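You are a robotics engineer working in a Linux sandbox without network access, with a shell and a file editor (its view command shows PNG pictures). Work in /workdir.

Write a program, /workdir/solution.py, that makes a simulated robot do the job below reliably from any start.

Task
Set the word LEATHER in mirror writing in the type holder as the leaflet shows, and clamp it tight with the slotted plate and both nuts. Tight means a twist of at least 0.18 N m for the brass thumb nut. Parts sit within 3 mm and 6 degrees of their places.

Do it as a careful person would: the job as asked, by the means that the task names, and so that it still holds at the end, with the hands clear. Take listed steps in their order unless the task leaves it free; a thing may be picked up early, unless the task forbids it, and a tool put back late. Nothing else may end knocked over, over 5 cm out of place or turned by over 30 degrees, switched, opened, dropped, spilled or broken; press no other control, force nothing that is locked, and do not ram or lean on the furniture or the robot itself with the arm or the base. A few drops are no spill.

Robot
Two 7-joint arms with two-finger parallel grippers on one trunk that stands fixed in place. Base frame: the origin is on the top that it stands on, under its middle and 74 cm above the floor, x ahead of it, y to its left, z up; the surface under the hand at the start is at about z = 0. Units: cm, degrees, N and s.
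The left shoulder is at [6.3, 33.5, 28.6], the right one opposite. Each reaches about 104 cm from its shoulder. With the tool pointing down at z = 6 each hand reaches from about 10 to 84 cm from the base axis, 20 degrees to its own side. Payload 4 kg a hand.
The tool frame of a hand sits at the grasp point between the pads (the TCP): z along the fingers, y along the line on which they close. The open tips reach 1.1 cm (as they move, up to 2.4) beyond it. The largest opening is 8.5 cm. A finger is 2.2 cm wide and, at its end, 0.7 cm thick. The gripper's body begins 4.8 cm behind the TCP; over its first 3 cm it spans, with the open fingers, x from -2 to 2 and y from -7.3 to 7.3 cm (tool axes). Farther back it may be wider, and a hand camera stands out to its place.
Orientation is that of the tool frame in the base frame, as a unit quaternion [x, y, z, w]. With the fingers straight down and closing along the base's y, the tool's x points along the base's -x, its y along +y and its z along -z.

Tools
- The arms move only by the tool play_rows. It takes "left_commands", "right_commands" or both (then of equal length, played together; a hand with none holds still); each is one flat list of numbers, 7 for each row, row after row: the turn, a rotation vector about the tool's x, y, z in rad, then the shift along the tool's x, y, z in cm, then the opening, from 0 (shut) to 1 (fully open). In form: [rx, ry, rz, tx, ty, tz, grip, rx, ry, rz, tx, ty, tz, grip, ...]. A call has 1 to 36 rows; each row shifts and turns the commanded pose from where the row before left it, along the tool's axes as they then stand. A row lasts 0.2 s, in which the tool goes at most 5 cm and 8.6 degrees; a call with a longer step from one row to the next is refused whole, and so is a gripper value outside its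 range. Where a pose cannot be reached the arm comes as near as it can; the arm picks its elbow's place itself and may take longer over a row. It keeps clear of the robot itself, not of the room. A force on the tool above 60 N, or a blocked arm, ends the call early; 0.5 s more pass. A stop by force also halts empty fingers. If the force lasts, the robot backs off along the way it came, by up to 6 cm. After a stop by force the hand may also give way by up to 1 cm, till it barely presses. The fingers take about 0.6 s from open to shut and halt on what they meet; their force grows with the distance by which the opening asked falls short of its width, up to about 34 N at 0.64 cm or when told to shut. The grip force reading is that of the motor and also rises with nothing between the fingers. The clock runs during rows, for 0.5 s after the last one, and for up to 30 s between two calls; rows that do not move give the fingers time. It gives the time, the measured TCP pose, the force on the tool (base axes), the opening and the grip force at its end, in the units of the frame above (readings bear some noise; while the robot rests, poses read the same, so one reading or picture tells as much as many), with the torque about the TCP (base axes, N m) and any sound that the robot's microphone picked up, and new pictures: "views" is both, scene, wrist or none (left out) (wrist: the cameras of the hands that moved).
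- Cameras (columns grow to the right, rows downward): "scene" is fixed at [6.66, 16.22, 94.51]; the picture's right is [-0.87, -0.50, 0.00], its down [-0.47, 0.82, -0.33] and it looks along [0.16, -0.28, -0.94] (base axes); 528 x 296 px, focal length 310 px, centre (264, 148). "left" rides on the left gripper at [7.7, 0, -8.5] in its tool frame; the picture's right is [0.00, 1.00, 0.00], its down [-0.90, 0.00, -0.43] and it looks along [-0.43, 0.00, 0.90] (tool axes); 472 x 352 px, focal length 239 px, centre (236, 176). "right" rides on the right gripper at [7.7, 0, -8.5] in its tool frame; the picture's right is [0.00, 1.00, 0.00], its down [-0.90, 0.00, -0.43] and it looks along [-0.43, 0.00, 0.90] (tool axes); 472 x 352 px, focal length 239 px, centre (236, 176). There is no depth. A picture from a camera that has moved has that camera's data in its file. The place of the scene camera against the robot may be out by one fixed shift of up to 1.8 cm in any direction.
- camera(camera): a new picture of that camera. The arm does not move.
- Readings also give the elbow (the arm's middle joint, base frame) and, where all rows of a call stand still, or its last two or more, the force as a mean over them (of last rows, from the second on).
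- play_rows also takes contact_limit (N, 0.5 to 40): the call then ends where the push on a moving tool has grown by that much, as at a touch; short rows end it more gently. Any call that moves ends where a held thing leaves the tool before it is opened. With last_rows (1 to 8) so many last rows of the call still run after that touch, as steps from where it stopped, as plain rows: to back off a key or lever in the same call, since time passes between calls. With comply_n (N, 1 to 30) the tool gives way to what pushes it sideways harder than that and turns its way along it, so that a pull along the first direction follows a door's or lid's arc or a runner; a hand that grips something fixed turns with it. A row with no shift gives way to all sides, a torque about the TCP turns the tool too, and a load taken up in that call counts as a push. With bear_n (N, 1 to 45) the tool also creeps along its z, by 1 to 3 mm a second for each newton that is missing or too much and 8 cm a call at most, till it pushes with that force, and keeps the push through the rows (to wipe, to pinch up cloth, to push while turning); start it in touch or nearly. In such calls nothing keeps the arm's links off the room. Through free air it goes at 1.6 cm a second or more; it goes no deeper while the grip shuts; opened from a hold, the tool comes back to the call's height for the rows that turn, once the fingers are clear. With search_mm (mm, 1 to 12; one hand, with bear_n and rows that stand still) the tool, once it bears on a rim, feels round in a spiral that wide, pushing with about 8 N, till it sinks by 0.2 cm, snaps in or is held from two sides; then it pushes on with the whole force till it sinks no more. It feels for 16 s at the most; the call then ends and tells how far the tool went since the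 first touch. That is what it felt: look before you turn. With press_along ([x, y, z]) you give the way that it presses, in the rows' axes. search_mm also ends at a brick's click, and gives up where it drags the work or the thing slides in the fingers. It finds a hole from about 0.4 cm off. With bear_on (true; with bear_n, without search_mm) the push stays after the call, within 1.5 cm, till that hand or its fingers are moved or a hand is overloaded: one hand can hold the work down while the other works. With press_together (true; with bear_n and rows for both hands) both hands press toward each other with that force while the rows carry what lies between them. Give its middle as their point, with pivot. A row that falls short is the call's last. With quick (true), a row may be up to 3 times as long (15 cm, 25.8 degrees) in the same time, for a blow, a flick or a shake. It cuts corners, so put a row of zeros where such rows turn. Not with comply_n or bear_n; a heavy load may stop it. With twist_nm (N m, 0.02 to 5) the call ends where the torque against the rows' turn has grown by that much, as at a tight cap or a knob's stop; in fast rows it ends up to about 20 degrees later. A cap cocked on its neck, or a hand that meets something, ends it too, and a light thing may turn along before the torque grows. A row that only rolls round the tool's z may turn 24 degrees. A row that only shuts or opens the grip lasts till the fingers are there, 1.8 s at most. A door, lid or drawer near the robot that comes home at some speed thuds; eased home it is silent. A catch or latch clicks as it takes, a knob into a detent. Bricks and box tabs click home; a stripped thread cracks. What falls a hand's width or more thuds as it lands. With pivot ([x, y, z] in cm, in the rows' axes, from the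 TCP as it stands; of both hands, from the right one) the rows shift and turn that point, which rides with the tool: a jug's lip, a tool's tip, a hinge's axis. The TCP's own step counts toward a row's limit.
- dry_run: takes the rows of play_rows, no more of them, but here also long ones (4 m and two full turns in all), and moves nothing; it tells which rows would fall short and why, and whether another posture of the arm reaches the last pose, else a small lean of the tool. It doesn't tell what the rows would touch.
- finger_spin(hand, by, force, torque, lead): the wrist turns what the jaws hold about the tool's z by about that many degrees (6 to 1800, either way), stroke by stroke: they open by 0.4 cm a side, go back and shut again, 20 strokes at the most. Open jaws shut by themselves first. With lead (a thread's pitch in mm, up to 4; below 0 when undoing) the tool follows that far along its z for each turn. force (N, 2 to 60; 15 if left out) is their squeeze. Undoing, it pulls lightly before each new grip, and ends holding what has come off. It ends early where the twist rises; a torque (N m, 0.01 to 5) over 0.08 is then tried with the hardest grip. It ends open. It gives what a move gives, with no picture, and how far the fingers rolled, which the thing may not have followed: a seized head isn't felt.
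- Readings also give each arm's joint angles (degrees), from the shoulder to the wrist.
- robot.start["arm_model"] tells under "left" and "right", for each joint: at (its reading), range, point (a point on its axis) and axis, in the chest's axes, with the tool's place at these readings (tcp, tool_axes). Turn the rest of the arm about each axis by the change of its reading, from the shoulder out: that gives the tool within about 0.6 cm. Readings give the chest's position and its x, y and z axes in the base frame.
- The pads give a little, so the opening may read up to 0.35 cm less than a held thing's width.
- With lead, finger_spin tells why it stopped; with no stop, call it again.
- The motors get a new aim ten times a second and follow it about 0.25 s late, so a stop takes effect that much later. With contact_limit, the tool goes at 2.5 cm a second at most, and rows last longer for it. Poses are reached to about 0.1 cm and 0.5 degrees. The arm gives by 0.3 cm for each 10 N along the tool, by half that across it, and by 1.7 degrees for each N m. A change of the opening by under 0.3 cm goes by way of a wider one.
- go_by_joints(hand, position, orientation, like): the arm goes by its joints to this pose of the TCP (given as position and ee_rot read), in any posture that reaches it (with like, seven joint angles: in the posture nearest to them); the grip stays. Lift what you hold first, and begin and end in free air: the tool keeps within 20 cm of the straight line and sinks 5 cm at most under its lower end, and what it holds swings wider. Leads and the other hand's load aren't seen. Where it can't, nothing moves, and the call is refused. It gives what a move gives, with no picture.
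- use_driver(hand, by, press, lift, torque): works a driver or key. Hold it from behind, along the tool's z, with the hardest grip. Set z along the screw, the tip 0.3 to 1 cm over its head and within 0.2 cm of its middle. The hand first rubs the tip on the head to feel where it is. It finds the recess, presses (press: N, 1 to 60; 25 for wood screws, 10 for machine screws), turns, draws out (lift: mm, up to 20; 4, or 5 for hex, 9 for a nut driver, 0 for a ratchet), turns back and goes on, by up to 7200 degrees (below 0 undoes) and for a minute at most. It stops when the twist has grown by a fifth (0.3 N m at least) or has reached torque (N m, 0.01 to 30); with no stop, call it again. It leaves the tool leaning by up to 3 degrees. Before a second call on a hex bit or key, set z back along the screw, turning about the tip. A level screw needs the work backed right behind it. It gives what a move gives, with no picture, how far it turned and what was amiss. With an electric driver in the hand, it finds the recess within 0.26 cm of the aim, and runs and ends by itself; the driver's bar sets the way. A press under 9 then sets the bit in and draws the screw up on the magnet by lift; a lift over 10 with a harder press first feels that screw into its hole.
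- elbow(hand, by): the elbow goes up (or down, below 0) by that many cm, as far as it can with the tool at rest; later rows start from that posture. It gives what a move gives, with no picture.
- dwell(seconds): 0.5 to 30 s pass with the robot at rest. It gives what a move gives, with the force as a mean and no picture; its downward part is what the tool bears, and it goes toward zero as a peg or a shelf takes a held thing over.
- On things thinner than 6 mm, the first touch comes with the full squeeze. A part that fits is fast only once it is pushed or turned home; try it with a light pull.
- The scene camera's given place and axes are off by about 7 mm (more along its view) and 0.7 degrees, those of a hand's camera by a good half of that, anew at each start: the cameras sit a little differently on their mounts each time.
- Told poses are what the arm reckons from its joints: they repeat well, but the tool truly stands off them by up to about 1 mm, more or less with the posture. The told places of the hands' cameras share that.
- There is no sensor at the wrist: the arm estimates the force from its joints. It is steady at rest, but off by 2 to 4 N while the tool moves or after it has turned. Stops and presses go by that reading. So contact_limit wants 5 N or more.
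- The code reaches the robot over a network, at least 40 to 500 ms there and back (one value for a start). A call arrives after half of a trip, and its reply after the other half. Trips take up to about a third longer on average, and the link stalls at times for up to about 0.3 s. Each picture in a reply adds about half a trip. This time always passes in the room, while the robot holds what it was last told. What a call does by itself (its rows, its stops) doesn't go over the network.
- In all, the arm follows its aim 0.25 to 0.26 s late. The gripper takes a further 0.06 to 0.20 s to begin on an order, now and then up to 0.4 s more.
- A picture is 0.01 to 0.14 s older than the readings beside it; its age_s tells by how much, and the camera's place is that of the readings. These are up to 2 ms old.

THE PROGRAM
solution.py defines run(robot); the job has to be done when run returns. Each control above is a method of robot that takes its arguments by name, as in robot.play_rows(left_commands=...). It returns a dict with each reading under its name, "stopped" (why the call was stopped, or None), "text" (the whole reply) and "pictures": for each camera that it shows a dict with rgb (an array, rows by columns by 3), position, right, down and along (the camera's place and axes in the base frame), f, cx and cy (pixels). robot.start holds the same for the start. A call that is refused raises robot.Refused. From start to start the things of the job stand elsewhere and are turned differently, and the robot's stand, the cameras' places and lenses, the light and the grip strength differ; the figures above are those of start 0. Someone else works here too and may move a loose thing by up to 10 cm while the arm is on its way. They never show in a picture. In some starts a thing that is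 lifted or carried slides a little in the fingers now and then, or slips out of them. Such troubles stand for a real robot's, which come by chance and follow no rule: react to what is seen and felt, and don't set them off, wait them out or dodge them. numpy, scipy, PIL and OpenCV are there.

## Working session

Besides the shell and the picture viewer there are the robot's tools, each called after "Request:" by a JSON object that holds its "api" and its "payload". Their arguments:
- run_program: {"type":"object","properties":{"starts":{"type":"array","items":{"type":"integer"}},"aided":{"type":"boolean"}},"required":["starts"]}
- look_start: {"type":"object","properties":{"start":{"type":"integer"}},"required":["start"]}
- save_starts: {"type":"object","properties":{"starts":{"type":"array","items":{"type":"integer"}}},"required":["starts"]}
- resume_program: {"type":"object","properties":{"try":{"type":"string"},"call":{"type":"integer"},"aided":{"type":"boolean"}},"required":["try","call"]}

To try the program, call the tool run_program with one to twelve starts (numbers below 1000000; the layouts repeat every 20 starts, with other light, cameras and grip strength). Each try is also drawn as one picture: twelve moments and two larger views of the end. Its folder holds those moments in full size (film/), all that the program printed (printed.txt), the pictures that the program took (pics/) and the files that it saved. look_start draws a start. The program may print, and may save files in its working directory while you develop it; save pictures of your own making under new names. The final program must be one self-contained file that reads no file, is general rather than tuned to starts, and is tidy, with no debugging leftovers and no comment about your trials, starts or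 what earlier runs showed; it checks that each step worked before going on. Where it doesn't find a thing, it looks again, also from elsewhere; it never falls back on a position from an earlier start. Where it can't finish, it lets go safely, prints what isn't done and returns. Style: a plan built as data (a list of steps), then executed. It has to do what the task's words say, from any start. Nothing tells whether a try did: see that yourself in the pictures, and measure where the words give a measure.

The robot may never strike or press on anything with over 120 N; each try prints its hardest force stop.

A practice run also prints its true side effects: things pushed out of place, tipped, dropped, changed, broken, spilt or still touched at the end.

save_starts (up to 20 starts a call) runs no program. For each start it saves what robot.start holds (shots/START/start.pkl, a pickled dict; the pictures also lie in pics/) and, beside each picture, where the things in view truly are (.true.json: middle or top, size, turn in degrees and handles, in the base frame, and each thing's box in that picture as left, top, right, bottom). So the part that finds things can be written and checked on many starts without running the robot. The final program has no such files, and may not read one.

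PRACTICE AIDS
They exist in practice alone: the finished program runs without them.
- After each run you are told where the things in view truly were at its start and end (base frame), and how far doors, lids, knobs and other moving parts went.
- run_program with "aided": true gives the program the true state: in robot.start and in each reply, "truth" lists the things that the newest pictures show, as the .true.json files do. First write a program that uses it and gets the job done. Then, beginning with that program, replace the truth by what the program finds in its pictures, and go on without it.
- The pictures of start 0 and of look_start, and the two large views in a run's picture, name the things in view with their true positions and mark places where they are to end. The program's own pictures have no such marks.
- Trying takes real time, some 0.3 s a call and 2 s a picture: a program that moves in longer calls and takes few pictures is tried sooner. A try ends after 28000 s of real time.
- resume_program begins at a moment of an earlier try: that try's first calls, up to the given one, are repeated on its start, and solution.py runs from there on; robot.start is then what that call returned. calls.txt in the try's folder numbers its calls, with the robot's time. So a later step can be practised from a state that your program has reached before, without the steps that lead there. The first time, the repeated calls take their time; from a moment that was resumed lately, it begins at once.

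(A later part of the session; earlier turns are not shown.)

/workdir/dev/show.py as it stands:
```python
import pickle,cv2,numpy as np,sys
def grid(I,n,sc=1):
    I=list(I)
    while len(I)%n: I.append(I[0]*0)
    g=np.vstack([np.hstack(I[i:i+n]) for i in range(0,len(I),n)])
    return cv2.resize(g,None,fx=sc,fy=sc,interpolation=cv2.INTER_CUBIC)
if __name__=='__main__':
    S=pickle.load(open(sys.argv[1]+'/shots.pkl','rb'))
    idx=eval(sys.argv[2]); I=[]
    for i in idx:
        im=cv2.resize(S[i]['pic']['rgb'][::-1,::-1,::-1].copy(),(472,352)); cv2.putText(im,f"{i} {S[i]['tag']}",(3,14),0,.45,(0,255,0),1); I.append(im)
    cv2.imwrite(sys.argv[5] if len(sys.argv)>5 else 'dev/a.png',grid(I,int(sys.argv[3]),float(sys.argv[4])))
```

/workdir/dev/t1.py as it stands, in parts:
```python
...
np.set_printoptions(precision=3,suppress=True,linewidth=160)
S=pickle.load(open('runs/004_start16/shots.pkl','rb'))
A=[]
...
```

```bash
cd /workdir; cat runs/005_start16/printed.txt | cut -c1-1500
```

```text
['Refused', 'start']
right to [ 17. -10.  10.] err [ 0.01  0.06 -0.01] [0.   0.   0.34] F [1.9, -0.2, 0.3] w 8.53 q [31.2, 21.3, -41.2, 136.5, 28.4, 30.3, 84.8] t 2.5
   a cam [17.068 -9.977  9.967] [-0.104 -0.057 -0.379] read [17.01 -9.94  9.99] [0.    0.    0.344] [1.9, -0.2, 0.3] 8.53
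   b cam [17.078 -9.983  9.937] [-0.077 -0.057 -0.379] read [17.01 -9.94  9.99] [0.    0.    0.344] [1.9, -0.2, 0.3] 8.53
   dwell cam [ 17.083 -10.005   9.922] [-0.101 -0.018 -0.367] read [16.98 -9.97 10.02] [-0.115  0.    -0.229] [0.5, -2.1, 0.0] 8.53
   dwell cam [ 17.084 -10.004   9.922] [-0.097 -0.023 -0.368] read [16.98 -9.97 10.02] [-0.115  0.    -0.229] [0.3, -1.9, 0.2] 8.53
   zero cam [ 17.083 -10.004   9.922] [-0.097 -0.021 -0.368] read [16.98 -9.97 10.02] [-0.115  0.    -0.229] [0.3, -1.8, 0.0] 8.53
   zero cam [ 17.083 -10.005   9.922] [-0.1   -0.021 -0.369] read [16.98 -9.97 10.02] [-0.115  0.    -0.229] [0.4, -2.0, -0.1] 8.53
   y.03 cam [17.139 -9.944  9.919] [-0.109  0.006 -0.359] read [17.06 -9.9  10.01] [-0.115  0.    -0.344] [1.2, -0.8, -0.2] 8.53
   y.03 cam [17.143 -9.941  9.933] [-0.094 -0.022 -0.344] read [17.04 -9.91 10.03] [-0.115 -0.115 -0.229] [1.4, -0.4, -0.4] 8.53
   y.03 cam [17.142 -9.941  9.932] [-0.101 -0.012 -0.343] read [17.03 -9.92 10.02] [-0.115  0.    -0.229] [1.2, -0.3, -0.4] 8.53
   y.03 cam [17.171 -9.849  9.923] [-0.125 -0.014 -0.375] read [17.03 -9.79 10.01] [-0.115  0.    -0.229] [0.3, -0.7, -0.5] 8.53
   y.03 cam [17.174 -9.847  9.923] [-0.117 -0.025 -0.369] read [17.03 -9.79 10.01] [-0.115  0.    -0.229] [0.3, -0.8, -0.8] 8.53
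   x.05 cam [17.173 -9.847  9.923] [-0.117 -0.019 -0.369] read [17.03 -9.79 10.01] [-0.115  0.    -0.229] [0.5, -0.4, -0.9] 8.53
   x.05 cam [17.252 -9.854  9.912] [-0.106 -0.012 -0.356] read [17.13 -9.83 10.03] [-0.115  0.    -0.229] [-0.1, -0.7, -0.8] 8.53
   x.05 cam [17.254 -9.854  9.912] [-0.106 -0.022 -0.356] read [17.13 -9.83 10.03] [-0.115  0.    -0.229] [-0.2, -0.4, -0.7] 8.53
   rz-.17 cam [17.254 -9.853  9.912] [-0.105 -0.022 -0.352] read [17.13 -9.83 10.03] [-0.115  0.    -0.229] [-0.3, -0.6, -0.8] 8.53
   rz-.17 cam [17.254 -9.854  9.912] [-0.106 -0.022 -0.356] read [17.13 -9.83 10.03] [-0.115  0.    -0.229] [-0.2, -0.9, -0.9] 8.53
   rz-.17 cam [17.371 -9.85   9.912] [-0.096 -0.017 -0.868] read [17.22 -9.83  9.98] [-0.115  0.    -0.802] [0.0, 0.2, -0.7] 8.53
   z-1 cam [17.317 -9.822  8.928] [-0.109  0.009 -0.868] read [17.17 -9.77  9.02] [-0.115  0.    -0.688] [0.4, 0.5, 1.1] 8.53
   z-1 cam [17.31  -9.792  7.9  ] [-0.138 -0.    -0.826] read [17.18 -9.79  7.98] [-0.115  0.    -0.688] [1.7, 0.4, 1.1] 8.53
   z+1 cam [17.295 -9.847  8.916] [-0.076 -0.045 -0.864] read [17.16 -9.8   9.01] [ 0.    -0.115 -0.688] [-0.3, -0.6, -0.5] 8.53
   z+1 cam [17.287 -9.868  9.907] [-0.087 -0.052 -0.854] read [17.15 -9.85 10.01] [-0.115 -0.115 -0.688] [-0.3, -0.3, 0.0] 8.53
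   y3 cam [17.355 -6.846  9.896] [-0.195  0.03  -0.866] read [17.23 -6.81  9.99] [-0.229  0.    -0.802] [0.5, -0.6, 1.3] 8.53
   y3 cam [17.248 -9.773  9.879] [-0.011 -0.061 -0.83 ] read [17.11 -9.76  9.98] [ 0.    -0.115 -0.688] [1.5, -1.6, 2.2] 8.53
   y3 cam [17.301 -6.791  9.892] [-0.163 -0.013 -0.865] read [17.19 -6.77  9.97] [-0.229  0.    -0.802] [1.4, -0.3, -0.4] 8.53
   y3 cam [17.25  -9.855  9.892] [-0.065 -0.013 -0.856] read [17.13 -9.85  9.97] [ 0.     0.    -0.802] [0.8, -0.1, 1.4] 8.53
{'stopped': None, 'text': "right hand would fall short: row 2 (row 2: the arm would meet the robot's body; short by 3.8 cm and 0.0 degrees; no clear posture reaches the last pose from here; it does with the tool turned by [-10.0, 11.0, 0.0] degrees about the base axes)", 'right hand would fall short': "row 2 (row 2: the arm would meet the robot's body; short by 3.8 cm and 0.0 degrees; no clear posture reaches the last pose from here; it does with the tool turned by [-10.0, 11.0, 0.0] degrees about the base axes)", 'truth': [{'name': 'letter l type', 'centre': [25.0, -23.7, 1.4], 'size': [1.2, 2.4, 2.8], 'yaw': -79.0, 'tilt': 0, 'foot_top_z': [0.0, 2.8]}, {'name': 'letter e type', 'centre': [16.3, -0.4, 1.4], 'size': [1.3, 2.4, 2.8], 'yaw': 168.0, 'tilt': 0, 'foot_top_z': [0.0, 2.8]}, {'name': 'letter a type', 'centre': [24.0, -2.0, 1.4], 'size': [1.7, 2.4, 2.8], 'yaw': -19.0, 'tilt': 0, 'foot_top_z': [0.0, 2.8]}, {'name': 'letter t type', 'centre': [44.2, -22.8, 1.4], 'size': [1.4, 2.4, 2.8], 'yaw': 132.0, 'tilt': 0, 'foot_top_z': [0.0, 2.8]}, {'name': 'letter h type', 'centre': [43.2, 29.0, 1.4], 'size': [1.6, 2.4, 2.8], 'yaw': 67.0, 'tilt': 0, 'foot_top_z': [0.0, 2.8]}, {'name': 'letter e type', 'centre': [35.9, -19.4, 1.4], 'size': [1.3, 2.4, 2.8], 'yaw': 32.0, 'tilt': 0,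 'foot_top_z': [0.0, 2.8]}, {'name': 'letter r type', 'centre': [34.6, -13.3, 1.4], 'size': [1.5, 2.4, 2.8], 'yaw': 109.0, 'tilt': 0, 'foot_top_z': [0.0, 2.8]}, {'name': 'slotted plate', 'centre': [30.8, 2
{'stopped': None, 'text': 'every row is in reach', 'every row is in reach': '', 'truth': [{'name': 'letter l type', 'centre': [25.0, -23.7, 1.4], 'size': [1.2, 2.4, 2.8], 'yaw': -79.0, 'tilt': 0, 'foot_top_z': [0.0, 2.8]}, {'name': 'letter e type', 'centre': [16.3, -0.4, 1.4], 'size': [1.3, 2.4, 2.8], 'yaw': 168.0, 'tilt': 0, 'foot_top_z': [0.0, 2.8]}, {'name': 'letter a type', 'centre': [24.0, -2.0, 1.4], 'size': [1.7, 2.4, 2.8], 'yaw': -19.0, 'tilt': 0, 'foot_top_z': [0.0, 2.8]}, {'name': 'letter t type', 'centre': [44.2, -22.8, 1.4], 'size': [1.4, 2.4, 2.8], 'yaw': 132.0, 'tilt': 0, 'foot_top_z': [0.0, 2.8]}, {'name': 'letter h type', 'centre': [43.2, 29.0, 1.4], 'size': [1.6, 2.4, 2.8], 'yaw': 67.0, 'tilt': 0, 'foot_top_z': [0.0, 2.8]}, {'name': 'letter e type', 'centre': [35.9, -19.4, 1.4], 'size': [1.3, 2.4, 2.8], 'yaw': 32.0, 'tilt': 0, 'foot_top_z': [0.0, 2.8]}, {'name': 'letter r type', 'centre': [34.6, -13.3, 1.4], 'size': [1.5, 2.4, 2.8], 'yaw': 109.0, 'tilt': 0, 'foot_top_z': [0.0, 2.8]}, {'name': 'slotted plate', 'centre': [30.8, 21.0, 1.7], 'size': [20.0, 4.0, 0.5], 'yaw': -7.0, 'tilt': 0, 'foot_top_z': [1.4, 1.9]}, {'name': 'brass thumb nut', 'centre': [44.5, -11.4, 0.6], 'size': [2.6, 2.6, 1.1], 'yaw': 127.0, 'tilt': 0, 'foot_top_z': [0.0, 1.1]}, {'name': 'brass thumb nut', 'centre': [27.2, -17.4, 0.6], 'size': [2.6, 2.6, 1.1], 'yaw': 28.0, 'tilt': 0, 'foot_top_z': [0.0, 1.1]}, {'name': 'letter v type', 'centre': [38.8, 0.1, 2.0], 'size': [1.8, 2.4, 2.8], 'yaw
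{'stopped': None, 'text': 'right hand would fall short: row 3 (row 3: joint 6, 7 at its end (1 is at the shoulder); short by 0.1 cm and 8.0 degrees; another posture of the arm reaches the last pose)', 'right hand would fall short': 'row 3 (row 3: joint 6, 7 at its end (1 is at the shoulder); short by 0.1 cm and 8.0 degrees; another posture of the arm reaches the last pose)', 'truth': [{'name': 'letter l type', 'centre': [25.0, -23.7, 1.4], 'size': [1.2, 2.4, 2.8], 'yaw': -79.0, 'tilt': 0, 'foot_top_z': [0.0, 2.8]}, {'name': 'letter e type', 'centre': [16.3, -0.4, 1.4], 'size': [1.3, 2.4, 2.8], 'yaw': 168.0, 'tilt': 0, 'foot_top_z': [0.0, 2.8]}, {'name': 'letter a type', 'centre': [24.0, -2.0, 1.4], 'size': [1.7, 2.4, 2.8], 'yaw': -19.0, 'tilt': 0, 'foot_top_z': [0.0, 2.8]}, {'name': 'letter t type', 'centre': [44.2, -22.8, 1.4], 'size': [1.4, 2.4, 2.8], 'yaw': 132.0, 'tilt': 0, 'foot_top_z': [0.0, 2.8]}, {'name': 'letter h type', 'centre': [43.2, 29.0, 1.4], 'size': [1.6, 2.4, 2.8], 'yaw': 67.0, 'tilt': 0, 'foot_top_z': [0.0, 2.8]}, {'name': 'letter e type', 'centre': [35.9, -19.4, 1.4], 'size': [1.3, 2.4, 2.8], 'yaw': 32.0, 'tilt': 0, 'foot_top_z': [0.0, 2.8]}, {'name': 'letter r type', 'centre': [34.6, -13.3, 1.4], 'size': [1.5, 2.4, 2.8], 'yaw': 109.0, 'tilt': 0, 'foot_top_z': [0.0, 2.8]}, {'name': 'slotted plate', 'centre': [30.8, 21.0, 1.7], 'size': [20.0, 4.0, 0.5], 'yaw': -7.0, 'tilt': 0, 'foot_top_z': [1.4, 1.9]}, {'name': 'brass thumb nut', 'centre': [44.5, -11.4, 0.
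{'stopped': None, 'text': 'every row is in reach', 'every row is in reach': '', 'truth': [{'name': 'letter l type', 'centre': [25.0, -23.7, 1.4], 'size': [1.2, 2.4, 2.8], 'yaw': -79.0, 'tilt': 0, 'foot_top_z': [0.0, 2.8]}, {'name': 'letter e type', 'centre': [16.3, -0.4, 1.4], 'size': [1.3, 2.4, 2.8], 'yaw': 168.0, 'tilt': 0, 'foot_top_z': [0.0, 2.8]}, {'name': 'letter a type', 'centre': [24.0, -2.0, 1.4], 'size': [1.7, 2.4, 2.8], 'yaw': -19.0, 'tilt': 0, 'foot_top_z': [0.0, 2.8]}, {'name': 'letter t type', 'centre': [44.2, -22.8, 1.4], 'size': [1.4, 2.4, 2.8], 'yaw': 132.0, 'tilt': 0, 'foot_top_z': [0.0, 2.8]}, {'name': 'letter h type', 'centre': [43.2, 29.0, 1.4], 'size': [1.6, 2.4, 2.8], 'yaw': 67.0, 'tilt': 0, 'foot_top_z': [0.0, 2.8]}, {'name': 'letter e type', 'centre': [35.9, -19.4, 1.4], 'size': [1.3, 2.4, 2.8], 'yaw': 32.0, 'tilt': 0, 'foot_top_z': [0.0, 2.8]}, {'name': 'letter r type', 'centre': [34.6, -13.3, 1.4], 'size': [1.5, 2.4, 2.8], 'yaw': 109.0, 'tilt': 0, 'foot_top_z': [0.0, 2.8]}, {'name': 'slotted plate', 'centre': [30.8, 21.0, 1.7], 'size': [20.0, 4.0, 0.5], 'yaw': -7.0, 'tilt': 0, 'foot_top_z': [1.4, 1.9]}, {'name': 'brass thumb nut', 'centre': [44.5, -11.4, 0.6], 'size': [2.6, 2.6, 1.1], 'yaw': 127.0, 'tilt': 0, 'foot_top_z': [0.0, 1.1]}, {'name': 'brass thumb nut', 'centre': [27.2, -17.4, 0.6], 'size': [2.6, 2.6, 1.1], 'yaw': 28.0, 'tilt': 0, 'foot_top_z': [0.0, 1.1]}, {'name': 'letter v type', 'centre': [38.8, 0.1, 2.0], 'size': [1.8, 2.4, 2.8], 'yaw
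right to [ 17. -10.   4.] err [0.09 0.04 0.03] [0.   0.11 0.11] F [1.6, -0.2, 1.7] w 4.25 q [45.8, 30.3, -23.8, 140.6, 46.2, 16.2, 68.3] t 31.1
   grip cam [ 17.18  -10.017   3.942] [-0.011  0.134 -0.042] read [17.09 -9.96  4.03] [0.    0.115 0.115] [1.6, -0.2, 1.7] 4.25
right to [ 17. -10.   4.] err [-0.05  0.05  0.04] [0.   0.11 0.11] F [1.5, -0.3, 1.9] w 2.16 q [46.1, 30.2, -23.7, 140.7, 46.3, 16.1, 68.1] t 32.5
   grip cam [ 17.094 -10.004   3.955] [ 0.003  0.109 -0.041] read [16.95 -9.95  4.04] [0.    0.115 0.115] [1.5, -0.3, 1.9] 2.16
right to [ 17. -10.   4.] err [ 0.05 -0.07 -0.06] [ 0.   -0.34  0.11] F [1.0, -0.6, 1.8] w 0.0 q [47.6, 30.1, -22.1, 141.0, 47.3, 15.4, 66.9] t 34.0
   grip cam [ 17.197 -10.098   3.851] [-0.021 -0.381 -0.04 ] read [ 17.05 -10.07   3.94] [ 0.    -0.344  0.115] [1.0, -0.6, 1.8] 0.0
STOP stopped in row 19 (right hand): the force on the tool changed by as much as was asked; the commanded pose now lies on the row's line, as far along as the tool got
right to [ 17.  -10.    1.5] err [ 0.01 -0.07  0.91] [ 0.   -0.34  0.  ] F [-1.3, 1.0, -1.0] w 0.0 q [53.2, 32.4, -14.9, 141.8, 51.8, 10.5, 62.8] t 38.6
{'stopped': "stopped in row 19 (right hand): the force on the tool changed by as much as was asked; the commanded pose now lies on the row's line, as far along as the tool got", 'text': "time: 38.6\nleft_position: [42.59, 17.29, 31.72]\nleft_ee_rot: [0.0, 1.0, 0.0, 0.0]\nleft_force: [-1.3, -0.2, -1.3]\nleft_torque: [0.05, -0.12, 0.09]\nleft_grip_width: 8.53\nleft_grasp_force: 0.0\nleft_joint angles: [-5.2, 16.1, -37.4, 89.3, 9.9, 78.0, 146.8]\nleft_elbow: [17.2, 34.7, 69.09]\nright_position: [17.01, -10.07, 2.41]\nright_ee_rot: [0.0, 1.0, 0.0, 0.003]\nright_force: [-1.3, 1.0, -1.0]\nright_torque: [-0.12, -0.33, 0.0]\nright_grip_width: 0.0\nright_grasp_force: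 21.5\nright_joint angles: [53.2, 32.4, -14.9, 141.8, 51.8, 10.5, 62.8]\nright_elbow: [19.89, -15.4, 64.2]\nright joints allow a turn about the tool's z of: [360.0, -140.0]\nchest position: [0.0, -0.01, 28.57]\nchest axes: [[1.0, 0.0, 0.0], [0.0, 1.0, 0.0], [0.0, 0.0, 1.0]]\nstopped in row 19 (right hand): the force on the tool changed by as much as was asked; the commanded pose now lies on the row's line, as far along as the tool got", 'time': 38.6, 'left_position': [42.59, 17.29, 31.72], 'left_ee_rot': [0.0, 1.0, 0.0, 0.0], 'left_force': [-1.3, -0.2, -1.3], 'left_torque': [0.05, -0.12, 0.09], 'left_grip_width': 8.53, 'left_grasp_force': 0.0, 'left_joint angles': [-5.2, 16.1, -37.4, 89.3, 9.9, 78.0, 146.8], 'left_elbow': [17.2, 34.7, 69.09], 'right_position': [17.01, -10.07, 2.41], 'right_ee_rot': [0.0, 1.0, 0.0, 0.003], 
   touch cam [ 17.15  -10.084   2.305] [-0.04  -0.335 -0.063] read [ 17.01 -10.06   2.41] [ 0.    -0.344  0.115] [-1.7, 0.6, -1.8] 0.0
   up.06 cam [ 17.15  -10.083   2.306] [-0.034 -0.337 -0.062] read [ 17.02 -10.06   2.41] [ 0.    -0.344  0.115] [-1.5, 0.4, -1.9] 0.0
   up.06 cam [ 17.15  -10.091   2.403] [ 0.019  0.132 -0.031] read [ 17.04 -10.05   2.51] [0.    0.115 0.115] [-1.5, -0.2, -1.9] 0.0
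   up.06 cam [ 17.143 -10.089   2.504] [ 0.026  0.115 -0.019] read [ 17.03 -10.07   2.6 ] [0.    0.115 0.115] [-0.3, 0.9, -0.4] 0.0
   up.06 cam [ 17.143 -10.089   2.505] [ 0.026  0.114 -0.019] read [ 17.02 -10.07   2.6 ] [0.    0.115 0.115] [-0.2, 0.6, -1.0] 0.0
   up.06 cam [ 17.151 -10.09    2.613] [ 0.016  0.127 -0.018] read [ 17.02 -10.06   2.7 ] [0.    0.115 0.115] [0.2, 2.2, -1.6] 0.0
right to [ 25. -10.  20.] err [-0.07 -0.03 -0.01] [ 0.23 -0.34 -0.23] F [0.4, 0.4, -1.6] w 8.53 q [1.1, 13.7, -57.8, 120.2, 14.8, 53.0, 112.7] t 49.0
time: 58.1
left_position: [42.59, 17.29, 31.72]
left_ee_rot: [0.0, 1.0, 0.0, 0.0]
left_force: [-1.4, 0.0, -2.1]
left_torque: [0.04, -0.15, -0.01]
left_grip_width: 8.53
left_grasp_force: 0.0
left_joint angles: [-5.2, 16.1, -37.4, 89.3, 9.9, 78.0, 146.8]
left_elbow: [17.2, 34.7, 69.09]
right_position: [29.97, -10.02, 19.98]
right_ee_rot: [0.708, -0.706, 0.0, -0.001]
right_force: [0.1, 4.1, -1.7]
right_torque: [-0.64, 0.2, 0.24]
right_grip_width: 8.53
right_grasp_force: 0.1
right_joint angles: [-91.9, -74.3, -55.6, 114.8, -59.3, 112.3, -52.0]
right_elbow: [6.5, 7.61, 39.49]
chest position: [0.0, -0.01, 28.57]
chest axes: [[1.0, 0.0, 0.0], [0.0, 1.0, 0.0], [0.0, 0.0, 1.0]]
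```

```bash
cd /workdir && cat > dev/met.py <<'E'
import pickle,cv2,numpy as np
from scipy.spatial.transform import Rotation as Rot
from scipy.optimize import least_squares
from scipy.ndimage import map_coordinates
from show import grid
np.set_printoptions(precision=3,suppress=True,linewidth=160)
def Rz(a): return Rot.from_euler('z',a,degrees=True).as_matrix()
def cam(p,cal,dv=np.zeros(6)):
    C=np.c_[p['right'],p['down'],p['along']]
    return p['position']+C@cal[:3]+dv[:3], Rot.from_rotvec(np.radians(dv[3:6])).as_matrix()@C@Rot.from_rotvec(np.radians(cal[3:6])).as_matrix()
def proj(p,X,cal,dv=np.zeros(6)):
    P,C=cam(p,cal,dv); q=(X-P)@C; u=q[...,:2]/q[...,2:]
    u=u*(1+cal[6]/100+cal[7]/100*(u**2).sum(-1,keepdims=True))
    return u*p['f']+[p['cx']-.5,p['cy']-.5]
def samp(im,u):
    s=u.shape[:-1]; u=u.reshape(s[0],-1,2).astype(np.float32)
    return cv2.remap(im.astype(np.float32),u[...,0],u[...,1],cv2.INTER_CUBIC).reshape(*s,-1)
def ortho(p,cal,dv,o,ex,ey,nx,ny,res):
    a,b=np.meshgrid((np.arange(nx)-(nx-1)/2)*res,(np.arange(ny)-(ny-1)/2)*res)
    X=np.array(o)+a[...,None]*np.array(ex)+b[...,None]*np.array(ey)
    return samp(p['rgb'],proj(p,X,cal,dv)).clip(0,255).astype(np.uint8)[...,::-1].copy()
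def search(p,u,t,rng):
    n=np.c_[-t[:,1],t[:,0]]; s=np.arange(-rng-.5,rng+.51,.25)
    U=u[:,None,None]+s[None,:,None,None]*n[:,None,None]+np.array([-1,0,1])[None,None,:,None]*t[:,None,None]
    pr=samp(p['rgb'],U).mean(2); pr=pr@np.array([[.3],[.59],[.11]])
    g=np.linalg.norm(pr[:,4:]-pr[:,:-4],axis=2); s=s[2:-2]
    k=(g*np.exp(-.5*(s/rng)**2)*np.pad((g[:,1:-1]>=g[:,2:])&(g[:,1:-1]>=g[:,:-2]),((0,0),(1,1)))).argmax(1)
    pk=g[np.arange(len(k)),k]
    w=np.clip(g-.4*pk[:,None],0,None)*(abs(s[None]-s[k][:,None])<1.01)
    d=(w*s).sum(1)/(w.sum(1)+1e-9)
    return u+d[:,None]*n,n,(k>0)&(pk>7)
E
cat > dev/t2.py <<'E'
from met import *
S=pickle.load(open('runs/004_start16/shots.pkl','rb'))
A=np.vstack([np.c_[s['pose'][1],np.eye(3)] for s in S]); y=np.hstack([s['pic']['position']-s['pose'][0] for s in S])
x=np.linalg.lstsq(A,y,rcond=None)[0]; print(x,(A@x-y).std())
def line(a,b,n):
    a=np.array(a,float);b=np.array(b,float); t=(np.arange(n)+.5)/n; t=.04+.92*t
    return a+t[:,None]*(b-a), np.tile((b-a)/np.linalg.norm(b-a),(n,1))
def rect(x,y,z,nx,ny,cx=0,cy=0):
    return [line([cx-x,cy+s*y,z],[cx+x,cy+s*y,z],nx) for s in(-1,1)]+[line([cx+s*x,cy-y,z],[cx+s*x,cy+y,z],ny) for s in(-1,1)]
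def circ(c,r,n):
    a=np.arange(n)*2*np.pi/n
    return np.array(c)+r*np.c_[np.cos(a),np.sin(a),0*a],np.c_[-np.sin(a),np.cos(a),0*a]
def sil(x,y,z0,z1,c,nx,ny,cx=0,cy=0,sides=(0,1,2,3)):
    E=[]
    for s in(-1,1):
        z=z0 if s*(c[1]-cy)>y else z1; E.append(line([cx-x,cy+s*y,z],[cx+x,cy+s*y,z],nx))
    for s in(-1,1):
        z=z0 if s*(c[0]-cx)>x else z1; E.append(line([cx+s*x,cy-y,z],[cx+s*x,cy+y,z],ny))
    return [E[i] for i in sides]
P=dict(px=30.8,py=21,pyaw=-7,pz=1.9,pw=2,sl=5.2,sw=1.05,hx=8.3,hr=.4,
 tx=43.2,ty=29,tyaw=67,tz=2.75,gx=.53,gw=.125,gy=0,gh=.83,fw=.8,fh=1.,fz=2.7,
 ox=29,oy=4.5,oyaw=-90,ol=10.2,ow=2.3,oz=2.0,o0=0)
def model(name,P,c):
    if name=='p':
        E=rect(10,P['pw'],P['pz'],30,8)+rect(P['sl'],P['sw'],P['pz'],24,6)+[circ([s*P['hx'],0,P['pz']],P['hr'],12) for s in(-1,1)]
        keep=[c[1]>-2,c[1]<2,c[0]>-10,c[0]<10]+[1]*6
        E=[e for e,k in zip(E,keep) if k]
    if name=='t':
        z=P['tz'];E=[]
        for s in(-1,1):
            E.append(line([s*(P['gx']+P['gw']),-.7,z],[s*(P['gx']+P['gw']),.7,z],10))
            E.append(line([-.3,P['gy']+s*P['gw'],z],[.3,P['gy']+s*P['gw'],z],8))
            for r in(-1,1):
                E.append(line([s*(P['gx']-P['gw']),r*.25,z],[s*(P['gx']-P['gw']),r*.75,z],5))
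                E.append(line([s*P['gx']-.05,r*P['gh'],z],[s*P['gx']+.05,r*P['gh'],z],2))
            E.append(line([-.3,s*P['fh'],P['fz']],[.3,s*P['fh'],P['fz']],8))
            if s*c[0]>-2: E.append(line([s*P['fw'],-.9,P['fz']],[s*P['fw'],.9,P['fz']],8))
    if name=='o':
        E=[]
        for s in(-1,1):
            z=P['o0'] if s*c[1]>2.3 else P['oz']
            for r in(-1,1): E.append(line([r*6,s*P['ow'],z],[r*10,s*P['ow'],z],8))
            z=P['o0'] if s*c[0]>10.2 else P['oz']
            for r in(-1,1): E.append(line([s*P['ol'],r*1.5,z],[s*P['ol'],r*2.1,z],4))
    return np.vstack([e[0] for e in E]),np.vstack([e[1] for e in E])
obs=[(i,'t') for i in range(4,10)]+[(i,'p') for i in(11,16,23,27,28,29,30,31,32)]+[(i,'o') for i in range(10,27)]
views=sorted({i for i,_ in obs}); keys=list(P)
cl={(i,n):Rz(P[n+'yaw']).T@(S[i]['pic']['position']-[P[n+'x'],P[n+'y'],0]) for i,n in obs}
med=np.percentile([s['pic']['rgb'].mean(2) for s in S],80,axis=0); fm=cv2.dilate((med<105).astype(np.uint8),np.ones((11,11)))
def unpack(x): return x[:8],dict(zip(keys,x[8:8+len(keys)])),dict(zip(views,x[8+len(keys):].reshape(-1,6)))
def pts(i,n,cal,P,dv,tan=False):
    X,T=model(n,P,cl[i,n]); R=Rz(P[n+'yaw']); X=X@R.T+[P[n+'x'],P[n+'y'],0]
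    u=proj(S[i]['pic'],X,cal,dv[i])
    if not tan: return u
    t=proj(S[i]['pic'],X+.01*T@R.T,cal,dv[i])-u
    return u,t/np.linalg.norm(t,axis=1,keepdims=True)
x=np.r_[np.zeros(8),[P[k] for k in keys],np.zeros(6*len(views))]; x0=x.copy()
if __name__=='__main__':
  for it,rng in enumerate([9,7,5,4,3,2,2,1.5,1.5,1.5]):
    cal,P,dv=unpack(x); M=[]
    for i,n in obs:
        u,t=pts(i,n,cal,P,dv,True); m,nn,ok=search(S[i]['pic'],u,t,rng)
        ok&=(u>4).all(1)&(u<[467,347]).all(1); ok&=fm[u[:,1].clip(0,351).astype(int),u[:,0].clip(0,471).astype(int)]==0
        if n=='t' and it<4: ok[:]=False
        M.append((m,nn,ok))
    sig=np.r_[[.4]*6,[.001,.001] if it<7 else [1,1],[1 if 'yaw' in k else .3 for k in keys],np.tile(np.array([.05]*3+[.08]*3)*(1 if it>4 else .1),len(views))]
    def res(x,only=None):
        cal,P,dv=unpack(x)
        return [(((pts(i,n,cal,P,dv)-m)*nn).sum(1))[ok] if only in(None,i) else None for (i,n),(m,nn,ok) in zip(obs,M)]
    r0=res(x); r=np.hstack(r0); J=np.zeros((len(r),len(x)))
    for k in range(len(x)):
        d=x.copy(); d[k]+=1e-4; j=k-8-len(keys)
        J[:,k]=(np.hstack([a if a is not None else b for a,b in zip(res(d,views[j//6] if j>=0 else None),r0)])-r)/1e-4
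    dx=np.zeros(len(x))
    for _ in range(8):
        w=1/(1+((r+J@dx)/(.25*rng))**2)/.6**2
        H=J.T@(J*w[:,None])+np.diag(sig**-2.); dx=-np.linalg.solve(H,J.T@(w*r)+(x-x0)/sig**2)
    x+=dx; print(it,len(r),np.median(abs(r+J@dx)),x[:8])
  cal,P,dv=unpack(x); sd=np.sqrt(np.diag(np.linalg.inv(H)))
  print(sd[:8]); print({k:(round(P[k],3),round(s,3)) for k,s in zip(keys,sd[8:].tolist())}.__repr__().replace('np.float64',''))
  for i in views: print(i,dv[i])
  pickle.dump((cal,P,dv),open('dev/cal004.pkl','wb'))
E
time python3 dev/t2.py
```

```text
[ 7.686  0.003 -8.455 -0.045 -0.006  0.081] 0.025696346665045857
0 1229 0.5678666464331066 [-0.251  0.1    0.637  0.651  0.453  0.099  0.    -0.   ]
1 1370 0.22418026939211289 [-0.246  0.019  0.821  0.44   0.288 -0.007 -0.    -0.   ]
2 1376 0.20471693395832252 [-0.253  0.009  0.817  0.396  0.301 -0.005 -0.    -0.   ]
3 1409 0.18978644089634983 [-0.267 -0.008  0.806  0.331  0.339 -0.001 -0.    -0.   ]
4 1521 0.184455704298819 [-0.279 -0.008  0.806  0.322  0.365  0.011 -0.    -0.   ]
5 1514 0.11437742329526084 [-0.304 -0.046  0.791  0.207  0.449  0.009 -0.    -0.   ]
6 1513 0.11516025008936523 [-0.301 -0.059  0.801  0.186  0.443  0.012 -0.     0.   ]
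7 1511 0.11272751213470841 [-0.301 -0.044  0.829  0.213  0.439  0.007 -0.245  0.001]
8 1506 0.10956793378591788 [-0.298 -0.048  0.828  0.215  0.435  0.01  -0.229 -0.   ]
9 1507 0.11319030659199167 [-0.296 -0.052  0.839  0.227  0.431  0.012 -0.3    0.019]
[0.02  0.045 0.071 0.082 0.063 0.071 0.364 0.171]
{'px': ((30.752), 0.022), 'py': ((20.967), 0.02), 'pyaw': ((-6.916), 0.086), 'pz': ((1.922), 0.064), 'pw': ((1.983), 0.004), 'sl': ((5.207), 0.006), 'sw': ((0.992), 0.003), 'hx': ((8.237), 0.009), 'hr': ((-0.0), 0.005), 'tx': ((43.185), 0.025), 'ty': ((28.992), 0.024), 'tyaw': ((67.131), 0.538), 'tz': ((2.774), 0.072), 'gx': ((0.55), 0.006), 'gw': ((0.122), 0.005), 'gy': ((0.0), 0.3), 'gh': ((0.747), 0.016), 'fw': ((0.792), 0.011), 'fh': ((0.885), 0.039), 'fz': ((2.64), 0.096), 'ox': ((29.399), 0.016), 'oy': ((4.471), 0.016), 'oyaw': ((-90.048), 0.076), 'ol': ((10.492), 0.019), 'ow': ((1.879), 0.006), 'oz': ((2.34), 0.058), 'o0': ((0.169), 0.058)}
4 [-0.007  0.003 -0.008  0.003  0.005 -0.002]
5 [-0.001 -0.003 -0.001 -0.001  0.001 -0.002]
6 [ 0.017 -0.     0.006  0.002 -0.008 -0.004]
7 [ 0.004 -0.004 -0.003 -0.002 -0.002  0.001]
8 [ 0.001  0.004  0.002  0.002  0.    -0.001]
9 [-0.012  0.001  0.006  0.     0.007 -0.001]
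10 [ 0.076  0.002 -0.011 -0.004 -0.079 -0.03 ]
11 [ 0.024 -0.007 -0.005 -0.01   0.023  0.027]
12 [ 0.002  0.016  0.008  0.021 -0.004 -0.014]
13 [ 0.01  -0.023 -0.005 -0.024 -0.011 -0.024]
14 [ 0.001 -0.007  0.003  0.015 -0.004 -0.075]
15 [ 0.011 -0.001  0.008  0.002 -0.011 -0.011]
16 [ 0.002 -0.01  -0.016  0.006  0.013 -0.016]
17 [-0.007 -0.013 -0.006 -0.026  0.006  0.054]
18 [-0.008 -0.015 -0.011 -0.022  0.004 -0.001]
19 [ 0.004 -0.014  0.006 -0.009 -0.002  0.004]
20 [ 0.019 -0.01  -0.003 -0.007 -0.006 -0.004]
21 [-0.031 -0.003  0.016 -0.03  -0.013 -0.003]
22 [-0.006  0.02  -0.003  0.014  0.004  0.001]
23 [-0.038 -0.015 -0.031 -0.028  0.021 -0.017]
24 [-0.024  0.002 -0.003 -0.     0.016  0.013]
25 [-0.029  0.017 -0.015  0.002  0.014  0.03 ]
26 [-0.012  0.029  0.015  0.038  0.005  0.022]
27 [ 0.02   0.012 -0.007  0.01  -0.006 -0.001]
28 [ 0.009 -0.012 -0.007 -0.008  0.013  0.002]
29 [-0.003  0.002  0.006  0.001  0.01  -0.008]
30 [-0.015  0.043 -0.003  0.031  0.056 -0.002]
31 [ 0.005  0.015  0.018  0.011 -0.006  0.017]
32 [-0.02  -0.027  0.031 -0.005 -0.052  0.017]
real	0m3.797s
user	0m4.884s
sys	0m0.165s
```

```bash
cd /workdir && cat > dev/t3.py <<'E'
from met import *
S=pickle.load(open('runs/004_start16/shots.pkl','rb'))
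cal,P,dv=pickle.load(open('dev/cal004.pkl','rb'))
I=[]
for i in(12,14,17,24):
    im=ortho(S[i]['pic'],cal,dv[i],[29,4.5,2.3],[0,-1,0],[-1,0,0],1401,351,.02)
    im=(255*(im/255.)**.7).astype(np.uint8)
    for k in range(0,1401,50):
        for j in range(25,351,50): im[j,k]=(0,255,0); im[j-1:j+1,k-1:k+1]=(0,255,0)
    cv2.circle(im,(700,175),4,(0,255,255))
    I.append(im)
cv2.imwrite('dev/a.png',np.vstack(I))
E
python3 dev/t3.py
```

```text
(no output)
```

View /workdir/dev/a.png

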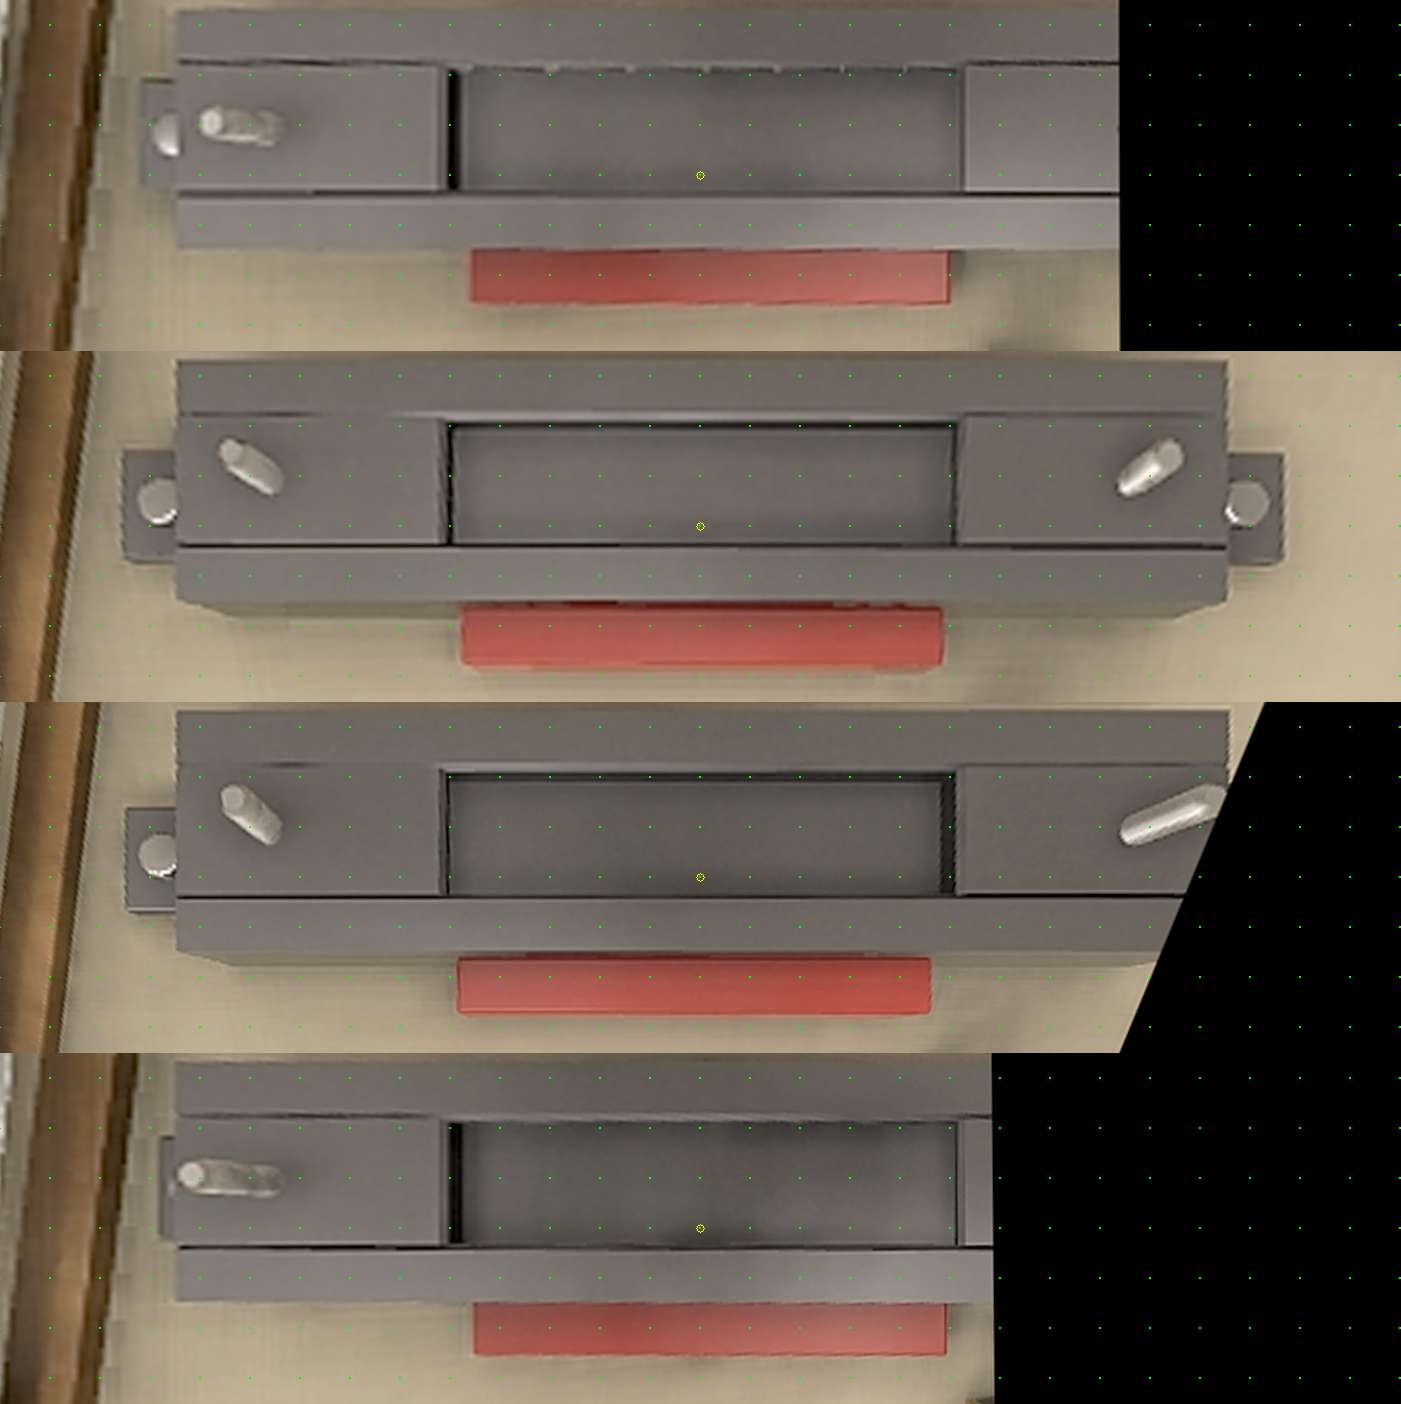

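```bash
cd /workdir && python3 - <<'E'
s=open('dev/t2.py').read()
s=s.replace("hx=8.3,hr=.4","hx=8.7,hr=.36").replace("gh=.83,fw=.8,fh=1.","gh=.75,fw=.8,fh=.9").replace("ox=29,oy=4.5,oyaw=-90,ol=10.2,ow=2.3,oz=2.0,o0=0","ox=29.95,oy=4.5,oyaw=-90,ol=10.5,ow=2.4,oz=2.3,o0=0,rl=5,ry=3.6,rz=1.2,sx=8.7,sr=.3,tl=12.5,tw=1.2,th=.5")
s=s.replace("    return np.vstack([e[0]","""        if c[1]>-3.0 or c[1]<-5: E.append(line([-4.8,-P['ry'],P['rz']],[4.8,-P['ry'],P['rz']],14))
        if c[1]<-5: E.append(line([-4.8,-P['ry'],P['o0']],[4.8,-P['ry'],P['o0']],14))
        for s in(-1,1):
            if c[1]<1: z=P['o0'] if s*c[0]>5 else P['rz']; E.append(line([s*P['rl'],-2.7,z],[s*P['rl'],-3.4,z],4))
            d=c[:2]-[s*8.7,0]; d=d/np.linalg.norm(d)
            for r in(-1,1):
                q=np.array([s*P['sx'],0])+r*P['sr']*np.array([-d[1],d[0]]); E.append(line([*q,2.6],[*q,3.6],4))
            if s*c[0]>4:
                z=P['o0'] if s*c[0]>12.5 else P['th']; E.append(line([s*P['tl'],-1,z],[s*P['tl'],1,z],6))
                for r in(-1,1):
                    z=P['o0'] if r*c[1]>1.2 else P['th']; E.append(line([s*11.5,r*P['tw'],z],[s*12.3,r*P['tw'],z],4))
    return np.vstack([e[0]""")
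s=s.replace("x0=x.copy()","x0=x.copy(); x[:6]=[-.3,-.05,.8,.2,.44,0]").replace("[9,7,5,4,3,2,2,1.5,1.5,1.5]","[5,4,3,3,2,2,2,1.5,1.5,1.5]").replace("if it<7 else [1,1]","")
s=s.replace("for k in keys],np.tile","if k!='o0' else .01 for k in keys],np.tile").replace("E.append(line([-.3,P['gy']+s*P['gw'],z],[.3,P['gy']+s*P['gw'],z],8))","E.append(line([-.3,P['gy']+s*P['gw'],z],[.3,P['gy']+s*P['gw'],z],8))")
open('dev/t2.py','w').write(s)
E
python3 dev/t2.py | head -14
cat > dev/t3.py <<'E'
from met import *
import matplotlib; matplotlib.use('Agg'); import matplotlib.pyplot as plt
S=pickle.load(open('runs/004_start16/shots.pkl','rb'))
cal,P,dv=pickle.load(open('dev/cal004.pkl','rb'))
O=np.array([P['ox'],P['oy'],P['oz']]); R=Rz(P['oyaw'])
f,ax=plt.subplots(4,1,figsize=(15,15))
for i in range(10,27):
    p=S[i]['pic']; c=R.T@(cam(p,cal,dv[i])[0]-O)
    for k,(axis,s,mid,oth) in enumerate([(0,-1,5.0,np.linspace(-.6,.6,25)),(0,1,5.0,np.linspace(-.6,.6,25)),(1,-1,1.1,np.linspace(-3,3,80)),(1,1,1.1,np.linspace(-3,3,80))]):
        t=mid+np.linspace(-.6,.6,121); X=np.zeros((121,len(oth),3)); X[...,axis]=s*t[:,None]; X[...,1-axis]=oth
        slope=(mid+.15-s*c[axis])/c[2]
        if i in ((11,12,16,18,23,25) if axis==0 else (10,11,14,17,21,24)): ax[k].plot(t,samp(p['rgb'],proj(p,X@R.T+O,cal,dv[i])).mean((1,2)),label=f'{i} slope {slope:.2f}')
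for a in ax: a.legend(); a.grid(which='both'); a.minorticks_on()
plt.tight_layout(); plt.savefig('dev/a.png',dpi=80)
E
python3 dev/t3.py
```

```text
[ 7.686  0.003 -8.455 -0.045 -0.006  0.081] 0.025696346665045857
0 1915 0.17979850658730467 [-0.282 -0.062  0.823  0.218  0.364  0.041  0.    -0.   ]
1 1937 0.17642409773652062 [-0.288 -0.055  0.817  0.224  0.373  0.048  0.    -0.   ]
2 1932 0.17838087447342854 [-0.287 -0.054  0.817  0.225  0.372  0.041  0.    -0.   ]
3 1934 0.18002748453929587 [-0.287 -0.054  0.817  0.227  0.374  0.041  0.    -0.   ]
4 2038 0.16625389211210695 [-0.289 -0.057  0.821  0.225  0.377  0.038  0.    -0.   ]
5 2042 0.11192651604387938 [-0.305 -0.088  0.847  0.197  0.443  0.027  0.    -0.   ]
6 2044 0.10847622921024686 [-0.304 -0.087  0.845  0.199  0.443  0.023  0.    -0.   ]
7 2045 0.10865837124959203 [-0.302 -0.088  0.846  0.197  0.434  0.02   0.    -0.   ]
8 2042 0.10816752866020102 [-0.303 -0.088  0.845  0.194  0.434  0.024  0.    -0.   ]
9 2040 0.10934934023539565 [-0.302 -0.088  0.846  0.197  0.433  0.021  0.    -0.   ]
[0.018 0.023 0.032 0.058 0.054 0.063 0.001 0.001]
{'px': ((30.76), 0.022), 'py': ((20.974), 0.018), 'pyaw': ((-6.938), 0.079), 'pz': ((1.863), 0.037), 'pw': ((1.983), 0.004), 'sl': ((5.206), 0.006), 'sw': ((0.992), 0.003), 'hx': ((8.614), 0.008), 'hr': ((0.376), 0.005), 'tx': ((43.186), 0.025), 'ty': ((28.992), 0.024), 'tyaw': ((67.11), 0.543), 'tz': ((2.731), 0.056), 'gx': ((0.55), 0.006), 'gw': ((0.122), 0.005), 'gy': ((0.0), 0.3), 'gh': ((0.746), 0.016), 'fw': ((0.791), 0.011), 'fh': ((0.872), 0.046), 'fz': ((2.618), 0.094), 'ox': ((29.953), 0.015), 'oy': ((4.48), 0.015), 'oyaw': ((-90.061), 0.07), 'ol': ((10.515), 0.016), 'ow': ((2.402), 0.005), 'oz': ((2.237), 0.018), 'o0': ((0.005), 0.01), 'rl': ((4.984), 0.01), 'ry': ((3.595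), 0.008), 'rz': ((1.525), 0.015), 'sx': ((8.615), 0.014), 'sr': ((0.299), 0.003), 'tl': ((12.707), 0.021), 'tw': ((1.18), 0.009), 'th': ((0.423), 0.027)}
4 [-0.003  0.006 -0.008  0.004  0.004  0.   ]Traceback (most recent call last):
  File "/workdir/dev/t3.py", line 2, in <module>
    import matplotlib; matplotlib.use('Agg'); import matplotlib.pyplot as plt
    ^^^^^^^^^^^^^^^^^
ModuleNotFoundError: No module named 'matplotlib'
```

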